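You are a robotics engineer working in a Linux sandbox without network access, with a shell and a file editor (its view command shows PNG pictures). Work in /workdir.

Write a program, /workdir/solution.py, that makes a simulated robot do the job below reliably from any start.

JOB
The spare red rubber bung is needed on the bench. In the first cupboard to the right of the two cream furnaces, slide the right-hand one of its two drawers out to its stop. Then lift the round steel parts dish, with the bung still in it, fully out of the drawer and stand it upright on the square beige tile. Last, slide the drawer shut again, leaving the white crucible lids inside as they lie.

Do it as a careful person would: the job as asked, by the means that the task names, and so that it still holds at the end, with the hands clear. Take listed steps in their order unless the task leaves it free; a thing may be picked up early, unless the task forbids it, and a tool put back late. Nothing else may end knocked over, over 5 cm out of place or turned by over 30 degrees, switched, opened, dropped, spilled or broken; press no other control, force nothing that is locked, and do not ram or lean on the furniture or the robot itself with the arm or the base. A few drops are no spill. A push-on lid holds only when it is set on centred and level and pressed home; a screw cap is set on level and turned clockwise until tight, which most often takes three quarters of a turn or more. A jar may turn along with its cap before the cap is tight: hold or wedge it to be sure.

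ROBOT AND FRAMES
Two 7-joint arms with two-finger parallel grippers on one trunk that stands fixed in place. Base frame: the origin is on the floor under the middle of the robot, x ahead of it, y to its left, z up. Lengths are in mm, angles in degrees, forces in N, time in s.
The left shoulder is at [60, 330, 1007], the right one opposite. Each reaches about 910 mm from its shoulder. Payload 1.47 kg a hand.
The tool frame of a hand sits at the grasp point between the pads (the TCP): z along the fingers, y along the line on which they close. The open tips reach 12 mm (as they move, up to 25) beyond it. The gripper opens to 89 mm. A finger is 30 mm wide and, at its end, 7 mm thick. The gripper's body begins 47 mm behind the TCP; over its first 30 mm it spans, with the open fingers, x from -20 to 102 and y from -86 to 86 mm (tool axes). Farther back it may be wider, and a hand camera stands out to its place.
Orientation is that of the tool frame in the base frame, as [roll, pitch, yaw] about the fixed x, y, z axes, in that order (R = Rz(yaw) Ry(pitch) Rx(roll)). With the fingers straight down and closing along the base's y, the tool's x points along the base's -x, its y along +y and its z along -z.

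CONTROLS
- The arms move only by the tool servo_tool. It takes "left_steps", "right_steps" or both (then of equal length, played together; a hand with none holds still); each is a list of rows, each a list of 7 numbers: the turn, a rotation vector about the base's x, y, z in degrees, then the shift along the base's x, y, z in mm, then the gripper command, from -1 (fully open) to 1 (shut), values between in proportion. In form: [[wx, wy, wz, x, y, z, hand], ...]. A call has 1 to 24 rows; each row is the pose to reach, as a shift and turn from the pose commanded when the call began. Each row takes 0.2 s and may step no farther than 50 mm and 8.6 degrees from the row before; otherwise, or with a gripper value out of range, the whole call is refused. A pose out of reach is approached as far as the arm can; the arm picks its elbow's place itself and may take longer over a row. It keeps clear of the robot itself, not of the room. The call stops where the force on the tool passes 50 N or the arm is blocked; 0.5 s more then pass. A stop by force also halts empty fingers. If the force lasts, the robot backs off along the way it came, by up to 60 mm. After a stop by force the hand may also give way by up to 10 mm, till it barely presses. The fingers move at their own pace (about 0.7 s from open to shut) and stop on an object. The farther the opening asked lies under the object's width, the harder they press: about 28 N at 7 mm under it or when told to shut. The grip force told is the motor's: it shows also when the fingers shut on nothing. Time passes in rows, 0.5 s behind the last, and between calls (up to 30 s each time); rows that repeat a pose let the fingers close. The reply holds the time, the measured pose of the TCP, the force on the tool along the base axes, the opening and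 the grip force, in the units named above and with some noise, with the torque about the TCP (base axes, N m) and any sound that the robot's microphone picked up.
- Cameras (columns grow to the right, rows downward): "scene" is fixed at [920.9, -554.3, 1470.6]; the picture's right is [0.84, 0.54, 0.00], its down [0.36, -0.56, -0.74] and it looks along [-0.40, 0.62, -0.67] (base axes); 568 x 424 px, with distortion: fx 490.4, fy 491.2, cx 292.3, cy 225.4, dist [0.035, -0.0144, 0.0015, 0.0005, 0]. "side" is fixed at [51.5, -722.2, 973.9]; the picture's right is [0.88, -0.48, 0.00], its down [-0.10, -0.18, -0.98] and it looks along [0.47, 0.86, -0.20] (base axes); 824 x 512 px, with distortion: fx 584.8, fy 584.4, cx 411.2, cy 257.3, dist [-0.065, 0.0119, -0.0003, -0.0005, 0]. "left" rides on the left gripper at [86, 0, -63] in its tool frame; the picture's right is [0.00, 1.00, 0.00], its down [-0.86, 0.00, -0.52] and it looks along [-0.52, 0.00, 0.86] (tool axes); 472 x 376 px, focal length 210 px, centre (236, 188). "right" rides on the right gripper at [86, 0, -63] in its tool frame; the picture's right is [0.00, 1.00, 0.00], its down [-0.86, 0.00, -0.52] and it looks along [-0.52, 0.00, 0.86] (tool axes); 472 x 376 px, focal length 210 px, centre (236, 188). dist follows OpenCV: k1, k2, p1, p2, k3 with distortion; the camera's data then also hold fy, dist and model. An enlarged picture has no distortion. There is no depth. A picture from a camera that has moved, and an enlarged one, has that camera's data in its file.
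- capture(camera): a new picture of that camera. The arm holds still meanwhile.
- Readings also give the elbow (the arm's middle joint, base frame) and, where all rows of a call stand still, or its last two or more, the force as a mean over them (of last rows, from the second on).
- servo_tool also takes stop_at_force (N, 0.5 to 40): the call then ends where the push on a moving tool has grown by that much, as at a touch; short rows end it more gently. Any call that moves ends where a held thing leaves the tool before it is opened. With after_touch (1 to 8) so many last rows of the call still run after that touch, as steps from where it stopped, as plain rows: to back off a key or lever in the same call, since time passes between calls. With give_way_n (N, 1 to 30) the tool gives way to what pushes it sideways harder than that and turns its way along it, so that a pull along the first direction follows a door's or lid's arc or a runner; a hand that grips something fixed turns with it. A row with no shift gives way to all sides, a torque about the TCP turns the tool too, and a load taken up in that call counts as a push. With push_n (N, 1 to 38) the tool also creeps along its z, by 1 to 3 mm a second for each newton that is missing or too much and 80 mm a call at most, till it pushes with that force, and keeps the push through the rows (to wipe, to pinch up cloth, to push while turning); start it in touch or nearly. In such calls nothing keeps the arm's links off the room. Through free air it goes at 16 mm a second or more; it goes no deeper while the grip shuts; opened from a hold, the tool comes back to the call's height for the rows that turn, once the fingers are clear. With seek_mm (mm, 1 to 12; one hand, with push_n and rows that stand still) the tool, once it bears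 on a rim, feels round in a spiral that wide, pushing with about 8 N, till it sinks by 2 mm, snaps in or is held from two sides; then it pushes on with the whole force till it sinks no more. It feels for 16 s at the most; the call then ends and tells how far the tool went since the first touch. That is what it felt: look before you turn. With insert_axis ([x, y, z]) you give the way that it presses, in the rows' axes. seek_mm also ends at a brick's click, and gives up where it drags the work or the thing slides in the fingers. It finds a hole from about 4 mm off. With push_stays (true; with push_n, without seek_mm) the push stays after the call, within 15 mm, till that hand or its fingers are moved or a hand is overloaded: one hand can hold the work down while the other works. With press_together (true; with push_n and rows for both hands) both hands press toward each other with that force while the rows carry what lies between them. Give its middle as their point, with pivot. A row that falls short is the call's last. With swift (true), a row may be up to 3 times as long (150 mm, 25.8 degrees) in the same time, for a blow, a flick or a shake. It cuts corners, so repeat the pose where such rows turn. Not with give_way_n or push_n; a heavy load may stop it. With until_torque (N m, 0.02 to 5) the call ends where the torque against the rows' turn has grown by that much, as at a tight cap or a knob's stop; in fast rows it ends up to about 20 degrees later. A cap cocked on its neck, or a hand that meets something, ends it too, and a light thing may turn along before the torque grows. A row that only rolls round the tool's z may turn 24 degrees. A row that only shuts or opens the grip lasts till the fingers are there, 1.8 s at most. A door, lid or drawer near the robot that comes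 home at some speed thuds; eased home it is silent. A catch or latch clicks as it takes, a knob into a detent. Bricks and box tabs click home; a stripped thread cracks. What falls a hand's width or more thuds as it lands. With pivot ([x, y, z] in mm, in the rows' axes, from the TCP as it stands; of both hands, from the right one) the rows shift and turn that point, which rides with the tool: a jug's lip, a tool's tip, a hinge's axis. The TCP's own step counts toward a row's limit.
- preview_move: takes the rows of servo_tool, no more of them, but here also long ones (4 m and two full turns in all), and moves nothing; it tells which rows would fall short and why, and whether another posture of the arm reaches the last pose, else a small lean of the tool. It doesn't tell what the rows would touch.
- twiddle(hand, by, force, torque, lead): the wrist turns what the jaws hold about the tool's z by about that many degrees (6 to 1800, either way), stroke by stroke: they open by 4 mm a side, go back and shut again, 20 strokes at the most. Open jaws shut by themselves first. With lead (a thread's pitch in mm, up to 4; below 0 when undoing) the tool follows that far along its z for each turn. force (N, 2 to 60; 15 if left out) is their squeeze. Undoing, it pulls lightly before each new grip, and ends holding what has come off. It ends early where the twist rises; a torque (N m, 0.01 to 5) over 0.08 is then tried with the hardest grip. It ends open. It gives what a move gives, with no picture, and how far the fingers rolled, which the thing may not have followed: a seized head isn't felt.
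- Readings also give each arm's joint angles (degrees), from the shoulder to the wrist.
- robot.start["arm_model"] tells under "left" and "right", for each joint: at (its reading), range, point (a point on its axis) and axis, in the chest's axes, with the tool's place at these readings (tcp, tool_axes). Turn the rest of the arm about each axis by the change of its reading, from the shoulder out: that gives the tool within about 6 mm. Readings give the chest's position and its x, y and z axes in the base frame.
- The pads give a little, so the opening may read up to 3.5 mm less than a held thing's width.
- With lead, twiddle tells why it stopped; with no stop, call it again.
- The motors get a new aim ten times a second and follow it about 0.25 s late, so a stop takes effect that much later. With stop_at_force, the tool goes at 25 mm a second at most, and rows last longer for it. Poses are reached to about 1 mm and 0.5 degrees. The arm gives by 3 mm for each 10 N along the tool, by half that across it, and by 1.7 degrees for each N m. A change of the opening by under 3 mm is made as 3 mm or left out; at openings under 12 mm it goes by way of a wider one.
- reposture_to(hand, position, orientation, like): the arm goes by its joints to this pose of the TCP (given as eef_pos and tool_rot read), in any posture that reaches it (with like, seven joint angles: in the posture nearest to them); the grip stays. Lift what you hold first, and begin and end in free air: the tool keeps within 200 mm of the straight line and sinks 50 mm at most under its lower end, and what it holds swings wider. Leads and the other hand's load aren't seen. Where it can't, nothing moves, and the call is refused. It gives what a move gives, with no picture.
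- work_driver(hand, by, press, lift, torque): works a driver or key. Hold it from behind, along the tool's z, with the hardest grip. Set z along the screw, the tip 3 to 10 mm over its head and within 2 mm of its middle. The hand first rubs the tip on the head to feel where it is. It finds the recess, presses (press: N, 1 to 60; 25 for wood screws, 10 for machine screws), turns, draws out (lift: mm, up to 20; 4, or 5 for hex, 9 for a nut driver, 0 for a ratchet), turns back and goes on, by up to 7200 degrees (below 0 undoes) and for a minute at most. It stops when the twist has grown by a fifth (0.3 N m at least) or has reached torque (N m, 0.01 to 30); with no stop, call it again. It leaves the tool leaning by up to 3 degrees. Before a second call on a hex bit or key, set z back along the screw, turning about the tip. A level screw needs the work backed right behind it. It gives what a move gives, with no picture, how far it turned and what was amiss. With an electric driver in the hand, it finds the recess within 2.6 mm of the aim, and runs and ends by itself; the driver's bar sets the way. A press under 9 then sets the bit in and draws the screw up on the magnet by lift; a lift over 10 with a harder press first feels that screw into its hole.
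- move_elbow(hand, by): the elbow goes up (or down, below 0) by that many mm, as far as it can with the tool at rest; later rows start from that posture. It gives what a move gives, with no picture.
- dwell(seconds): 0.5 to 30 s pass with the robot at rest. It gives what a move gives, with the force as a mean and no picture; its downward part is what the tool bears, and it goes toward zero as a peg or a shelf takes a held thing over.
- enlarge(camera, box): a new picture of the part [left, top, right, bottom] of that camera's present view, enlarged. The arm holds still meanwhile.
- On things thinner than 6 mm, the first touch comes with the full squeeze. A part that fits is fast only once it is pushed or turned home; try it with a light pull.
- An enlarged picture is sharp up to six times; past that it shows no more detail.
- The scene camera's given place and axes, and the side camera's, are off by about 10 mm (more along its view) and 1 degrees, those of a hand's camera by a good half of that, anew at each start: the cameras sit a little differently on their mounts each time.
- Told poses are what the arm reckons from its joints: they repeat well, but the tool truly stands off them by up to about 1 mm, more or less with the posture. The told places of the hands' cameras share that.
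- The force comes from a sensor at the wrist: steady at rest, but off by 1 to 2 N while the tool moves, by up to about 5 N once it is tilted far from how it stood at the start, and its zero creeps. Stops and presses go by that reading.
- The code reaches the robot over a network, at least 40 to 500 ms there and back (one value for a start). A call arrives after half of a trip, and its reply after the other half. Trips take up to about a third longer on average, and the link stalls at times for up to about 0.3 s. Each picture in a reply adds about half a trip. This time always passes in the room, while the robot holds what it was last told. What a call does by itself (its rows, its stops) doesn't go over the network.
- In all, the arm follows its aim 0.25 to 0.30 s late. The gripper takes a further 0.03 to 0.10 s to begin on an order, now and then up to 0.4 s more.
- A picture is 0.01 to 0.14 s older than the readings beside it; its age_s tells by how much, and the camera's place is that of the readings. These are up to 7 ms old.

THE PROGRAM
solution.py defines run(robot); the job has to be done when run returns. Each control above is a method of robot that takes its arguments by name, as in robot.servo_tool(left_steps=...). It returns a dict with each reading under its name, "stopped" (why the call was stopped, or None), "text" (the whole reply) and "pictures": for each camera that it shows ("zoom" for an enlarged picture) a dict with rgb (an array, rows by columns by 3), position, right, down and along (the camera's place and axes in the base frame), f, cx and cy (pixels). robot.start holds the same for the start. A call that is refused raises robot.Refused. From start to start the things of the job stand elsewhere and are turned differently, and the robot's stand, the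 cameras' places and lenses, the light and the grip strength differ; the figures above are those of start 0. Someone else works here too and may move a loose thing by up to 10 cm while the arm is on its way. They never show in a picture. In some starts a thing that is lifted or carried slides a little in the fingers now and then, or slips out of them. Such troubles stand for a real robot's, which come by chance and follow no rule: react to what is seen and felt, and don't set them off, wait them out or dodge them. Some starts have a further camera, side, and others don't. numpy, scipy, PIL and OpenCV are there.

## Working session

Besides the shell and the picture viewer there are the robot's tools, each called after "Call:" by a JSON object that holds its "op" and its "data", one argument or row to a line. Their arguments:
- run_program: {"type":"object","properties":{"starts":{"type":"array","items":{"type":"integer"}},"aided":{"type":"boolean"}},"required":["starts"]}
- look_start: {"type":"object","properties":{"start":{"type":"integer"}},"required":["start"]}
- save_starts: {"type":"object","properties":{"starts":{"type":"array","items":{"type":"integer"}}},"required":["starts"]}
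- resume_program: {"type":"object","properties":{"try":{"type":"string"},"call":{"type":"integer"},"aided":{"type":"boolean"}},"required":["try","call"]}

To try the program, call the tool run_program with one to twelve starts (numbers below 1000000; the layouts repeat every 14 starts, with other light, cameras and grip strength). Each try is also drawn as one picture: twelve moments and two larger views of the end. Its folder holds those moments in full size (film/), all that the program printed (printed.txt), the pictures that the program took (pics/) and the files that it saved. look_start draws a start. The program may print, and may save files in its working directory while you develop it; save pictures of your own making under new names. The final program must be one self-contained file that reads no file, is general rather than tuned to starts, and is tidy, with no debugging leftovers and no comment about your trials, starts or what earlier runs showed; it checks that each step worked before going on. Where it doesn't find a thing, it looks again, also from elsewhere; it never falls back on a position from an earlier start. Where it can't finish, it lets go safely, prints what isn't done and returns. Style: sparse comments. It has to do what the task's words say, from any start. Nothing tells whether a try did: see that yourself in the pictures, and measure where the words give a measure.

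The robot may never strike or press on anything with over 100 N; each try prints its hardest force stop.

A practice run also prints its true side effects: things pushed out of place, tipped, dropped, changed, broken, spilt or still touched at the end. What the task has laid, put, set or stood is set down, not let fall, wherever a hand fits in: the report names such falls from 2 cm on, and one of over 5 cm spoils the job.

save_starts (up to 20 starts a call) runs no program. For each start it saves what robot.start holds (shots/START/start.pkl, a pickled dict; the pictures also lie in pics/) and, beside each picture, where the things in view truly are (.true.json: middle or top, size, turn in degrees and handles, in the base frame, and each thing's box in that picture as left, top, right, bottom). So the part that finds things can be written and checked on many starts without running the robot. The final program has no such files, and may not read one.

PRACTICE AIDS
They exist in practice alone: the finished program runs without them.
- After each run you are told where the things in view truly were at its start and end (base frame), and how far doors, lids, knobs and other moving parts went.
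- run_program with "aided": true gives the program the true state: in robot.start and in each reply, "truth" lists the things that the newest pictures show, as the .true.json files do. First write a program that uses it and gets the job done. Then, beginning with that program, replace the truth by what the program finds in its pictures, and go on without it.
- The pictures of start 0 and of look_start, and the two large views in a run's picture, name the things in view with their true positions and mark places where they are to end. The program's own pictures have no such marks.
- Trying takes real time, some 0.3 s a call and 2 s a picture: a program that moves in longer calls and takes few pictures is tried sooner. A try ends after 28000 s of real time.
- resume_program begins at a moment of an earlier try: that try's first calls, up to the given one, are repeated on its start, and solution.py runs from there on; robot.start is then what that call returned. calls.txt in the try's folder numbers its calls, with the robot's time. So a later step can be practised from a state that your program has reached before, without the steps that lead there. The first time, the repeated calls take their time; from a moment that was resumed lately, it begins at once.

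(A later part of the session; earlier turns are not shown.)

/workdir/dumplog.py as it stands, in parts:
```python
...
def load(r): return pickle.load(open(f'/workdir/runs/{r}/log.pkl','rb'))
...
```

```bash
cd /workdir && sed -n 760,1213p solution.py
```

```text
    def views_down_on(self, points):
        """Pictures from above, of each of these points in turn, each from a new place."""
        been = []
        for point in points:
            z = max(point[2] + 190, BENCH_Z + 40)
            stands = []
            for bearing, (cost, back, tilt) in itertools.product(range(0, 360, 30), DOWNWARD_LOOKS):
                place = level(point - back * heading(bearing), z)
                cost += 30 * sum(apart(place, before) < 70 for before in been)
                stands.append((cost, (place, gaze(bearing, tilt))))
            view = self.view_from(self.hand, stands)
            if not view:
                self.reset_posture()
                view = self.view_from(self.hand, stands)
            if view:
                been.append(self.pose(self.hand)[0])
                yield view

    def survey(self):
        bench = first_found(map(find_bench, self.glances()), "the bench")
        t = bench.local(self.pose("left")[0])[1]
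        self.room = Room(bench, t + 200)
        views = self.views_of_bench(t, [("left", 0, 40, 35), ("left", 100, 65, 35), ("left", -250, 25, 35),
                                        ("left", 350, 50, 35), ("right", -350, 30, 35)])
        furnace_t = first_found((find_furnace(view, bench) for view in views), "the furnace")
        self.room = Room(bench, furnace_t)
        seen = []
        for view in self.views_of_bench(furnace_t - 430, [("left", 0, 0, 25), ("left", 150, -15, 15),
                                                          ("left", -150, 15, 15), ("right", -250, 20, 20)]):
            seen.append(view)
            drawer = find_drawer(view, bench, furnace_t)
            if drawer:
                break
        else:
            raise Failure("the drawer wasn't found")
        self.room = Room(drawer, furnace_t - bench.local(drawer.origin)[1])
        middle = drawer.at(320, 100, TILE_Z)
        views = itertools.chain(seen, self.views_down_on(drawer.at(250, t, TILE_Z) for t in (100, -150, 350)))
        self.tile = first_found((find_tile(v, drawer, middle, 450, CLEAR_TILE) for v in views), "the tile")
        self.hand = min(HANDS, key=lambda h: apart(self.tile.origin, self.chains[h].shoulder))
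        self.park(other_hand(self.hand))

    # -- the drawer

    def see_handle(self, view):
        """The middle of the drawer's handle, from which it is also noted how far out it is."""
        for middle in find_handles(view, self.bench):
            if abs(self.bench.local(middle)[1]) < 60:
                if not self.anchored:
                    self.room.bench, self.anchored = Frame(middle, self.bench.facing), True
                self.out = -self.bench.local(middle)[0]
                return middle
        return None

    def views_of_handle(self):
        """Pictures from where the hand is, then from farther back and from either side."""
        yield self.picture(self.hand)
        position, rot = self.pose(self.hand)
        back = position - 40 * rot[:, 2]
        for place in (back, back + 50 * self.bench.t, back - 50 * self.bench.t):
            there_and_back = Route([(place, rot), (position, rot)], opening=self.opening[self.hand])
            if self.ranked(self.hand, [there_and_back]):
                self.follow(self.hand, [(place, rot)])
                yield self.picture(self.hand)

    def locate_handle(self, views):
        return first_found(map(self.see_handle, views), "the drawer's handle")

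    def handle_routes(self, target):
        bench = self.bench
        here, there = bench.at(-self.out, 0, BAR_Z), bench.at(-target, 0, BAR_Z)
        for tilt, swing, side in itertools.product((45, 52), (-40, -20, 0, 20, 40), (1, -1)):
            inward = turn(bench.t, tilt) @ bench.n
            across = np.cross(inward, bench.t)
            rot = tool_axes(turn(across, swing) @ inward, across * side)
            look = here - 90 * rot[:, 2]
            for way in self.transits(self.hand, (look - 50 * bench.n, rot), (800, 900)):
                yield Route(way + [(look, rot), (here, rot), (there, rot), (there - 50 * rot[:, 2], rot)],
                            abs(swing) / 8, opening=42)

    def front_routes(self, target):
        bench, middle = self.bench, FRONT_N + FRONT_THICK / 2
        for t, lean, side in itertools.product((-120, -60, 0, 60, 120), (-30, 0, 30), (1, -1)):
            rot = turn(bench.n, lean) @ tool_axes(-UP, bench.n * side)
            z = FRONT_TOP - 23 + finger_reach(lean)
            here, there = bench.at(middle - self.out, t, z), bench.at(middle - target, t, z)
            for way in self.transits(self.hand, (here, rot), (780, 900)):
                yield Route(way + [(here + 35 * UP, rot), (here, rot), (there, rot), (there + 80 * UP, rot)],
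                            abs(lean) / 8 + abs(t) / 40, opening=48)

    def slide_by_handle(self, target):
        route = self.approach(lambda: self.handle_routes(target), target)
        bar, rot = self.locate_handle(self.views_of_handle()), route.poses[2][1]
        self.follow(self.hand, [(bar - 45 * rot[:, 2], rot)])
        retreat = -(50 if target else 90) * rot[:, 2]
        return self.grip_and_slide((bar - 4 * rot[:, 2], rot), 2 * BAR_RADIUS, target, retreat)

    def slide_by_front(self, target):
        route = self.approach(lambda: self.front_routes(target), target)
        if self.grip_and_slide(route.poses[3], FRONT_THICK, target, 80 * UP):
            return True
        self.locate_handle(self.views_down_on(self.bench.at(-self.out - 30, t, BAR_Z) for t in (0, 80, -80)))
        return False

    def grip_and_slide(self, pose, thickness, target, retreat):
        """Takes hold, slides the drawer and lets go; True if it got there with the hold kept."""
        hand, opening = self.hand, self.opening[self.hand]

        def holds():
            return abs(self.width(hand) - thickness) < 5

        done = self.move(hand, pose, 5, stop_at_force=6)
        if done:
            self.set_opening(hand, 0)
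            done = holds() and self.slide_to(target) and holds()
            self.set_opening(hand, opening)
        self.shift(hand, retreat, 20)
        return done

    def slide(self, target, pace, **options):
        before = self.pose(self.hand)[0]
        free = self.shift(self.hand, self.bench.n * (self.out - target), pace, **options)
        self.out -= (self.pose(self.hand)[0] - before) @ self.bench.n
        return free

    def slide_to(self, target):
        """Slides the held drawer; at the ends of its travel it is eased on and the stop is felt for."""
        way = np.sign(target - self.out)
        if way > 0 and self.out < 20:
            self.slide(30, 2)
        if 0 < target < TRAVEL:
            self.slide(target, 10, give_way_n=8)
            return abs(self.out - target) < 25
        if abs(target - self.out) > 35:
            self.slide(target - 24 * way, 10, give_way_n=8)
        self.slide(target - 2 * way, 1)
        met = not self.slide(target + (15 + self.shove) * way, 2, stop_at_force=self.shove)
        return met and (target - self.out) * way < self.slack() + 3

    def slack(self):
        """How far from its expected place a stop is believed: more, the harder it was tried."""
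        return 2 + self.shove / 4

    def persist(self, action, target):
        for self.shove in (12, 22, 36):
            if action(target):
                return
        raise Failure("the drawer couldn't be slid")

    def open_drawer(self):
        self.persist(self.slide_by_handle, HANDOVER)
        self.persist(self.slide_by_front, TRAVEL)

    def shut_and_check(self, target):
        felt_home = self.slide_by_handle(target)
        self.locate_handle(self.views_of_handle())
        return felt_home and self.out < self.slack()

    def shut_drawer(self):
        self.persist(self.slide_by_front, HANDOVER)
        self.persist(self.shut_and_check, 0.0)

    def withdraw(self):
        self.park(self.hand)

    # -- the dish

    def off_tile_centre(self, point):
        return np.abs(self.tile.local(point)[:2]).max()

    def surface(self, point):
        if self.off_tile_centre(point) < TILE_SIDE / 2:
            return TILE_Z
        return BENCH_Z if self.bench.local(point)[0] > EDGE_N else FLOOR_Z

    def see_tile(self, view):
        tile = find_tile(view, self.bench, self.tile.origin, 160, HALF_HIDDEN_TILE)
        self.tile = tile or self.tile
        return tile

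    def searching_views(self, hint):
        """Pictures from above: of the hint first, then of the drawer and the bench."""
        in_drawer = [self.bench.at(n - self.out, t, FLOOR_Z) for n, t in ((220, 0), (150, -90), (150, 90))]
        on_bench = [self.tile.origin, self.bench.at(120, 0, 0)]
        return self.views_down_on(level(p, self.surface(p)) for p in [hint, hint] + in_drawer + on_bench)

    def search_dish(self, hint, reach=IN_DISH):
        """The feet of the dish and of the bung within reach of it."""
        for view in self.searching_views(hint):
            tile = self.see_tile(view) if view["position"][2] > TILE_Z + 130 else None
            found = find_dish(view, self.surface, reach)
            if found and (tile or found[0][2] == FLOOR_Z or apart(found[0], self.tile.origin) > 250):
                return found
        raise Failure("the dish wasn't found upright with the bung in it")

    def free_spots(self, n):
        """(cost, point) along the bench, clear of the tile and best within easy reach."""
        for t in range(-300, 376, 75):
            spot = self.bench.at(n, t, BENCH_Z)
            if apart(spot, self.tile.origin) > TILE_SIDE:
                yield max(0, apart(spot, self.chains[self.hand].shoulder) - 650) * 2, spot

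    def set_downs(self, pinch, on_bench):
        """Ways to stand the dish on the tile or on the bench: (cost, [pose above, pose down])."""
        shoulder, tile = self.chains[self.hand].shoulder, self.tile.origin
        if on_bench:
            places = [(200 + cost, spot, 0) for cost, spot in self.free_spots(90)]
        else:
            places = [(0, tile, swing) for swing in (0, 30, -30, 60, -60)]
            places += [(1.2 * d, tile + d * unit(level(shoulder - tile, 0)), 0) for d in (12, 24)]
        for cost, foot, swing in places:
            spin = azimuth(shoulder - foot) - azimuth(pinch.offset - 247 * pinch.rot[:, 2]) + swing
            yield cost, [pinch.pose(level(foot, z), spin) for z in (CARRY_Z, self.surface(foot))]

    def dish_routes(self, dish, bung, on_bench):
        picks = []
        for lean, side, bearing in itertools.product((0, 25, -25, 45, -45), (1, -1), range(0, 360, 20)):
            pinch = Pinch(bearing, lean, side)
            if lean and pinch.rot[2, 0] < 0:  # the camera would hang low
                continue
            cost = 4 * max(0, (bung - dish) @ heading(bearing) - 2)
            cost += 15 * sum(heading(bearing) @ heading(b) > 0.8 for b in self.failed_bearings)
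            hover = pinch.pose(dish, backed=True)
            for way in self.transits(self.hand, hover, (max(860, hover[0][2] + 30),)):
                picks.append(Route(way + [hover, pinch.pose(dish), pinch.pose(level(dish, CARRY_Z))],
                                   cost, pinch.opening, pinch))
        picks = self.ranked(self.hand, picks)
        distance = apart(self.tile.origin, self.chains[self.hand].shoulder)
        for lean in (0, 25, 45):
            stretch = 0 if on_bench else max(0, distance - 720 - 1.7 * lean)
            for pick in [p for p in picks if abs(p.hold.lean) == lean][:16]:
                for cost, poses in self.set_downs(pick.hold, on_bench):
                    cost += pick.cost + (lean + stretch) / 5
                    yield Route(pick.poses + poses, cost, pick.opening, pick.hold)

    def loaded(self):
        """Whether something is between the shut fingers; if it has gone, the fall is noted."""
        held = self.width(self.hand) > 2
        self.fallen |= self.carrying and not held
        self.carrying = held
        return held

    def take_dish(self, dish, pinch):
        hand = self.hand
        dish = fit_rim(self.picture(hand), dish, 10)
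        if dish is not None:
            self.follow(hand, [pinch.pose(dish, backed=True)])
            self.move(hand, pinch.pose(dish), 4, stop_at_force=4)
            astride = np.linalg.norm(self.pose(hand)[0] - pinch.pose(dish)[0]) < 6
            if astride and self.set_opening(hand, 0) < 14 and self.loaded():
                return True
        self.failed_bearings.append(pinch.bearing)
        self.release(pinch)
        return False

    def carry(self, pose, pace=30):
        """Moves with a load; False if it has left the fingers."""
        arrived = self.move(self.hand, pose, pace)
        if self.loaded() and not arrived:
            raise Failure("the arm was held up with its load")
        return self.carrying

    def aim_at_tile(self, pinch):
        """Brings the dish over the tile as it lies now; gives the tool's height for setting down."""
        hand = self.hand
        for _ in range(5):
            position, rot = self.pose(hand)
            if not self.see_tile(self.picture(hand)):
                homeward = unit(level(self.chains[hand].shoulder - position, 0))
                if not self.carry((position + 25 * UP + 45 * homeward, rot)):
                    return None
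                continue
            routes = [Route(poses, cost + np.linalg.norm(poses[0][0] - position) / 3, pinch.opening)
                      for on_bench in (False, True) for cost, poses in self.set_downs(pinch, on_bench)]
            over, down = first_found(self.ranked(hand, routes), "a way to the tile").poses
            if not self.carry(over):
                return None
            if apart(over[0], position) < 110:
                return down[0][2]
        raise Failure("the tile wasn't found again")

    def lower(self, z):
        """Lowers the dish till it bears, which is expected with the tool at height z."""
        for force in (3, 5, 8):
            drop = self.pose(self.hand)[0][2] - z
            touched = not self.shift(self.hand, -(drop + 14) * UP, 2, stop_at_force=force)
            if touched and self.pose(self.hand)[0][2] < z + 5:
                break
        return touched

    def release(self, pinch):
        backing = self.pose(self.hand)[1] @ pinch.rot.T @ pinch.backing
        self.set_opening(self.hand, pinch.opening)
        self.carrying = False
        self.shift(self.hand, backing, 8)
        self.shift(self.hand, 40 * UP, 20)

    def bring_dish(self, dish, bung, on_bench=False):
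        """One go at standing the dish on the tile or the bench; gives where to look for it afterwards."""
        route = self.approach(lambda: self.dish_routes(dish, bung, on_bench), self.out)
        hand, pinch = self.hand, route.hold
        if not self.take_dish(dish, pinch):
            return dish
        position, rot = self.pose(hand)
        lifted = level(position, route.poses[4][0][2]), rot
        z = None
        if self.carry((position + 20 * UP, rot), 7) and self.carry(lifted) and self.carry(route.poses[5]):
            z = route.poses[6][0][2] if on_bench else self.aim_at_tile(pinch)
        if z is not None and not self.lower(z) and self.loaded():
            raise Failure("nothing was felt under the dish")
        position, rot = self.pose(hand)
        self.release(pinch)
        return position - rot @ pinch.rot.T @ pinch.offset

    def move_dish(self):
        dish, bung = self.search_dish(self.bench.at(220 - self.out, 0, FLOOR_Z))
        for _ in range(6):
            hint = self.bring_dish(dish, bung)
            if self.fallen:
                hint = self.tidy_after_fall(hint)
            dish, bung = self.search_dish(hint)
            if self.off_tile_centre(dish) < TILE_SIDE / 2 - DISH_FOOT - 4:
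                return
        raise Failure("the dish couldn't be brought onto the tile")

    # -- the bung, after a fall

    def search_bung(self, hint, dish):
        """The middle of the bung, its axis, and the foot of the dish."""
        for view in self.searching_views(hint):
            rim = fit_rim(view, dish, 50)
            dish = dish if rim is None else rim
            for foot in find_bung(view, self.surface):
                near = foot + (BUNG_HEIGHT / 2 + DISH_FLOOR * (apart(foot, dish) < IN_DISH)) * UP
                zoom = self.enlarged(self.hand, view, near, 45)
                found = zoom and fit_bung(zoom, near)
                if found:
                    return *found, dish
        raise Failure("the bung wasn't found")

    def bung_picks(self, tips, bearing, tilt):
        """Ways to lift the bung with the fingers closing across a bearing."""
        for lean, leaning in leanings(12, 24):
            rot = leaning @ gaze(bearing, tilt)
            grip = tips - fingertip(BUNG_OPENING) * rot[:, 2] - 3 * UP
            poses = [(p, rot) for p in (grip + 45 * UP, grip, level(grip, BUNG_CARRY_Z))]
            for way in self.transits(self.hand, poses[0], (BUNG_CARRY_Z,)):
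                yield Route(way + poses, lean ** 2 / 10, BUNG_OPENING)

    def bung_set_downs(self, axis, tippings, dish):
        """(cost, turn, place): a standing bung goes into the dish, a fallen one onto the bench."""
        spins = [turn(UP, a) for a in range(0, 360, 45)]
        if tilt_of(axis) < STANDING:
            for spin, (lean, leaning) in itertools.product(spins, leanings(12, 24)):
                yield lean, leaning @ spin, dish + DISH_FLOOR * UP
            return
        for spin, (n, tipping) in itertools.product(spins, tippings):
            crown = spin @ tipping @ axis  # if it doesn't stand yet, it is best left toward the edge
            cost = 0 if tilt_of(crown) < STANDING else 50 + tilt_of(crown) + 25 * crown @ self.bench.n
            for stretch, spot in self.free_spots(n):
                if apart(spot, dish) > 3 * DISH_RADIUS:
                    yield cost + stretch, spin @ tipping, spot

    def bung_routes(self, bung, axis, dish):
        """Ways to move the bung. It is tipped upright at the bench's edge, which the hand can overhang."""
        in_dish = apart(bung, dish) < IN_DISH
        tips, bearing, grips = bung, azimuth(axis), [(0, 0), (180, 0), (0, -40), (180, 35)]
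        if in_dish:  # the fingers fit in only near the middle
            tips, bearing, grips = level((bung + 3 * dish) / 4, bung[2]), azimuth(bung - dish), grips[:2]
        elif abs(axis[2]) > 0.5 or bung[2] < BENCH_Z:
            grips[2:] = (90, 0), (270, 0)
        for spin, tilt in grips:
            for pick in self.ranked(self.hand, list(self.bung_picks(tips, bearing + spin, tilt)))[:3]:
                grip, rot = pick.poses[3]
                tippings = [(90, np.eye(3))] + [(60, turn(rot[:, 1], a)) for a in (75, -75) if not in_dish]
                for cost, turned, place in self.bung_set_downs(axis, tippings, dish):
                    down = place + BUNG_HEIGHT / 2 * UP + turned @ (grip - bung)
                    poses = [(p, turned @ rot) for p in (level(down, BUNG_CARRY_Z), down)]
                    yield Route(pick.poses + poses, pick.cost + cost, BUNG_OPENING)

    def reach_down(self, pose, dish):
        """Goes down to a pose, in the dish as it shows from here; True if it got there."""
        position, rot = pose
        rim = fit_rim(self.picture(self.hand), dish, 20) if apart(position, dish) < IN_DISH else None
        if rim is not None:
            position = position + rim - dish
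        self.follow(self.hand, [(position + 35 * UP, rot)])
        self.move(self.hand, (position, rot), 3, stop_at_force=4)
        return np.linalg.norm(self.pose(self.hand)[0] - position) < 8

    def bring_bung(self, bung, axis, dish):
        """One go at moving the bung; gives where to look for it afterwards."""
        route = self.approach(lambda: self.bung_routes(bung, axis, dish), self.out)
        hand, (grip, lifted, over, down) = self.hand, route.poses[3:]
        gripped = self.reach_down(grip, dish) and self.set_opening(hand, 0) > BUNG_CROWN
        if gripped and all(map(self.carry, (lifted, over, (down[0] + 45 * UP, down[1])))):
            self.reach_down(down, dish)
        position, rot = self.pose(hand)
        self.set_opening(hand, min(BUNG_OPENING, self.width(hand) + 8))  # wider, they would catch the dish
        self.carrying = False
        self.shift(hand, 50 * UP, 10)
        return position + fingertip(0) * rot[:, 2]

    def tidy_after_fall(self, hint):
        """Stands the bung in the dish again; gives the dish's foot."""
        dish, bung = self.search_dish(hint, 150)
        self.toppled, at_hand = True, False
        with contextlib.suppress(Failure):
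            for _ in range(10):
                bung, axis, dish = self.search_bung(bung, dish)
                in_dish = apart(bung, dish) < IN_DISH
                if in_dish and tilt_of(axis) < STANDING:
                    self.toppled = False
                    break
                if in_dish and not at_hand:  # there is more room on the bench
                    dish, bung = self.search_dish(self.bring_dish(dish, bung, on_bench=True), 150)
                    at_hand = dish[2] == BENCH_Z
                else:
                    bung = self.bring_bung(bung, axis, dish)
        self.let_go_safely()
        self.fallen = False
        return dish

    def let_go_safely(self):
        """Sets down what is held, opens a shut hand and draws it back."""
        hand = self.hand
        if self.carrying:
            position = self.pose(hand)[0]
            self.shift(hand, -(position[2] - self.surface(position) - 15) * UP, 4, stop_at_force=4)
        if self.opening[hand] == 0:
            self.set_opening(hand, self.width(hand) + 16)
            self.shift(hand, 60 * (UP if self.carrying else -self.pose(hand)[1][:, 2]), 10, stop_at_force=10)
        self.carrying = False


def run(robot):
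    job = Job(robot)
    steps = [("finding the drawer and the tile", job.survey),
             ("opening the drawer", job.open_drawer),
             ("standing the dish on the tile", job.move_dish),
             ("shutting the drawer", job.shut_drawer),
             ("drawing the hand back", job.withdraw)]
    for k, (_, step) in enumerate(steps):
        try:
            step()
        except (Failure, robot.Refused) as trouble:
            print(f"Not done: {', '.join(name for name, _ in steps[k:])} ({trouble}).")
            with contextlib.suppress(robot.Refused):
                job.let_go_safely()
            return
    print("The dish stands on the tile with the bung in it, and the drawer is shut.")
    if job.toppled:
        print("Not done: standing the bung up again after its fall.")
```

```bash
cd /workdir && cat > /tmp/mont.py <<'E'
import glob, json, numpy as np, cv2, sys
sys.path.insert(0,'/workdir')
tiles={401:(775,334),402:(701,450),403:(890,148),404:(739,183),405:(909,185),406:(810,414),407:(937,295),408:(866,369),409:(614,768),410:(919,337),411:(743,56),412:(685,-544),413:(885,369),414:(875,286)}
by={k%14:v for k,v in tiles.items()}
cells=[]
for d in sorted(glob.glob('runs/02[567]_start*')):
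    s=int(d.split('start')[1]); p=np.array([*by[s%14],815.])
    best=None
    for j in sorted(glob.glob(d+'/pics/*.json')):
        if 'scene' in j or 'side' in j: continue
        v=json.load(open(j)); q=p-np.array(v['position']); z=q@np.array(v['along'])
        if z<50 or v['position'][2]<900: continue
        u=v['cx']+v['f']*(q@np.array(v['right']))/z; w=v['cy']+v['f']*(q@np.array(v['down']))/z
        if 30<u<442 and 30<w<346: best=(j,u,w,v['f']*95/z)
    j,u,w,h=best
    im=cv2.imread(j[:-5]+'.png')
    M=np.array([[100/h,0,100-u*100/h],[0,100/h,100-w*100/h]])
    c=cv2.warpAffine(im,M,(200,200),flags=cv2.INTER_CUBIC)
    cv2.putText(c,str(s),(3,14),0,0.5,(0,255,255),1)
    cells.append(c)
while len(cells)%7: cells.append(np.zeros_like(cells[0]))
cv2.imwrite('/workdir/final_check_montage.png',np.vstack([np.hstack(cells[i:i+7]) for i in range(0,len(cells),7)]))
E
python3 /tmp/mont.py
```

```text
(no output)
```

View /workdir/final_check_montage.png

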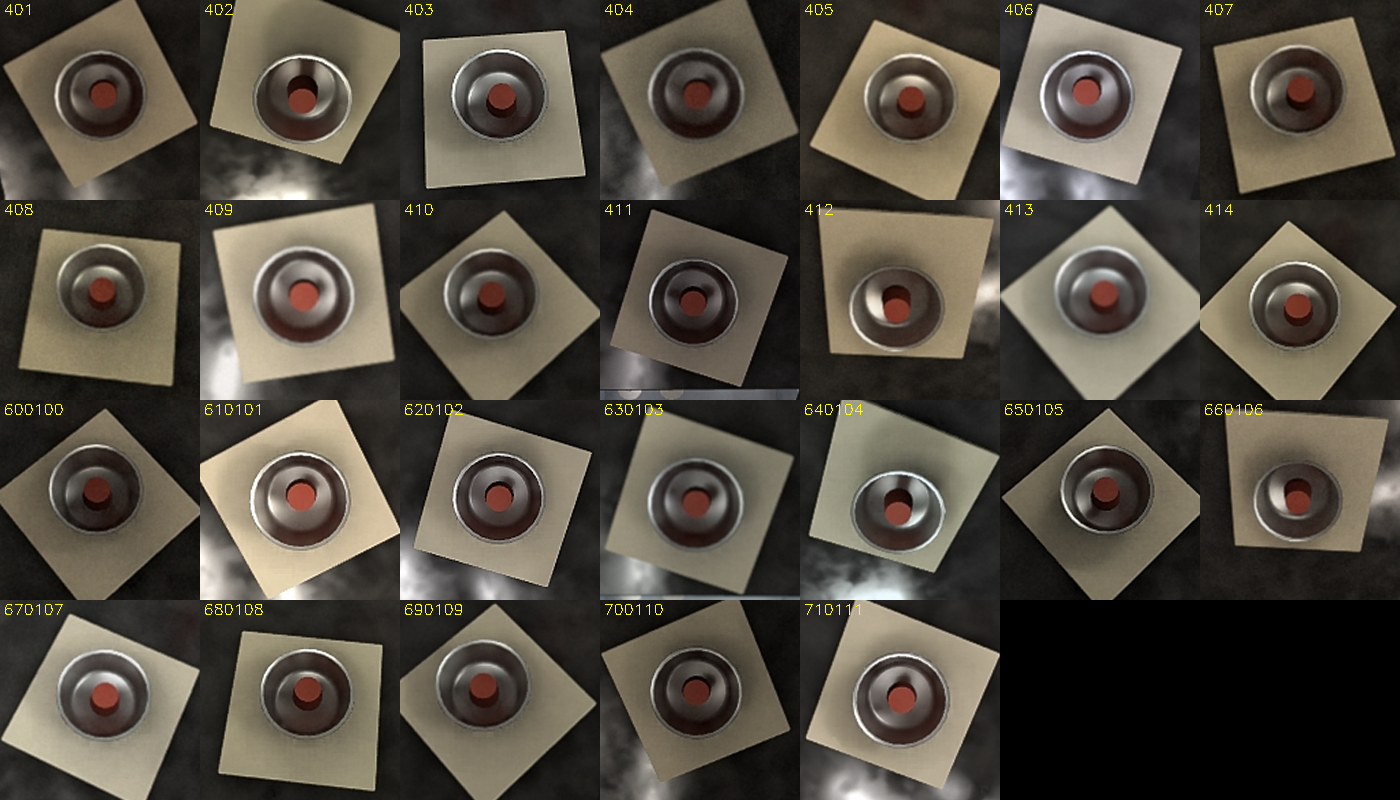

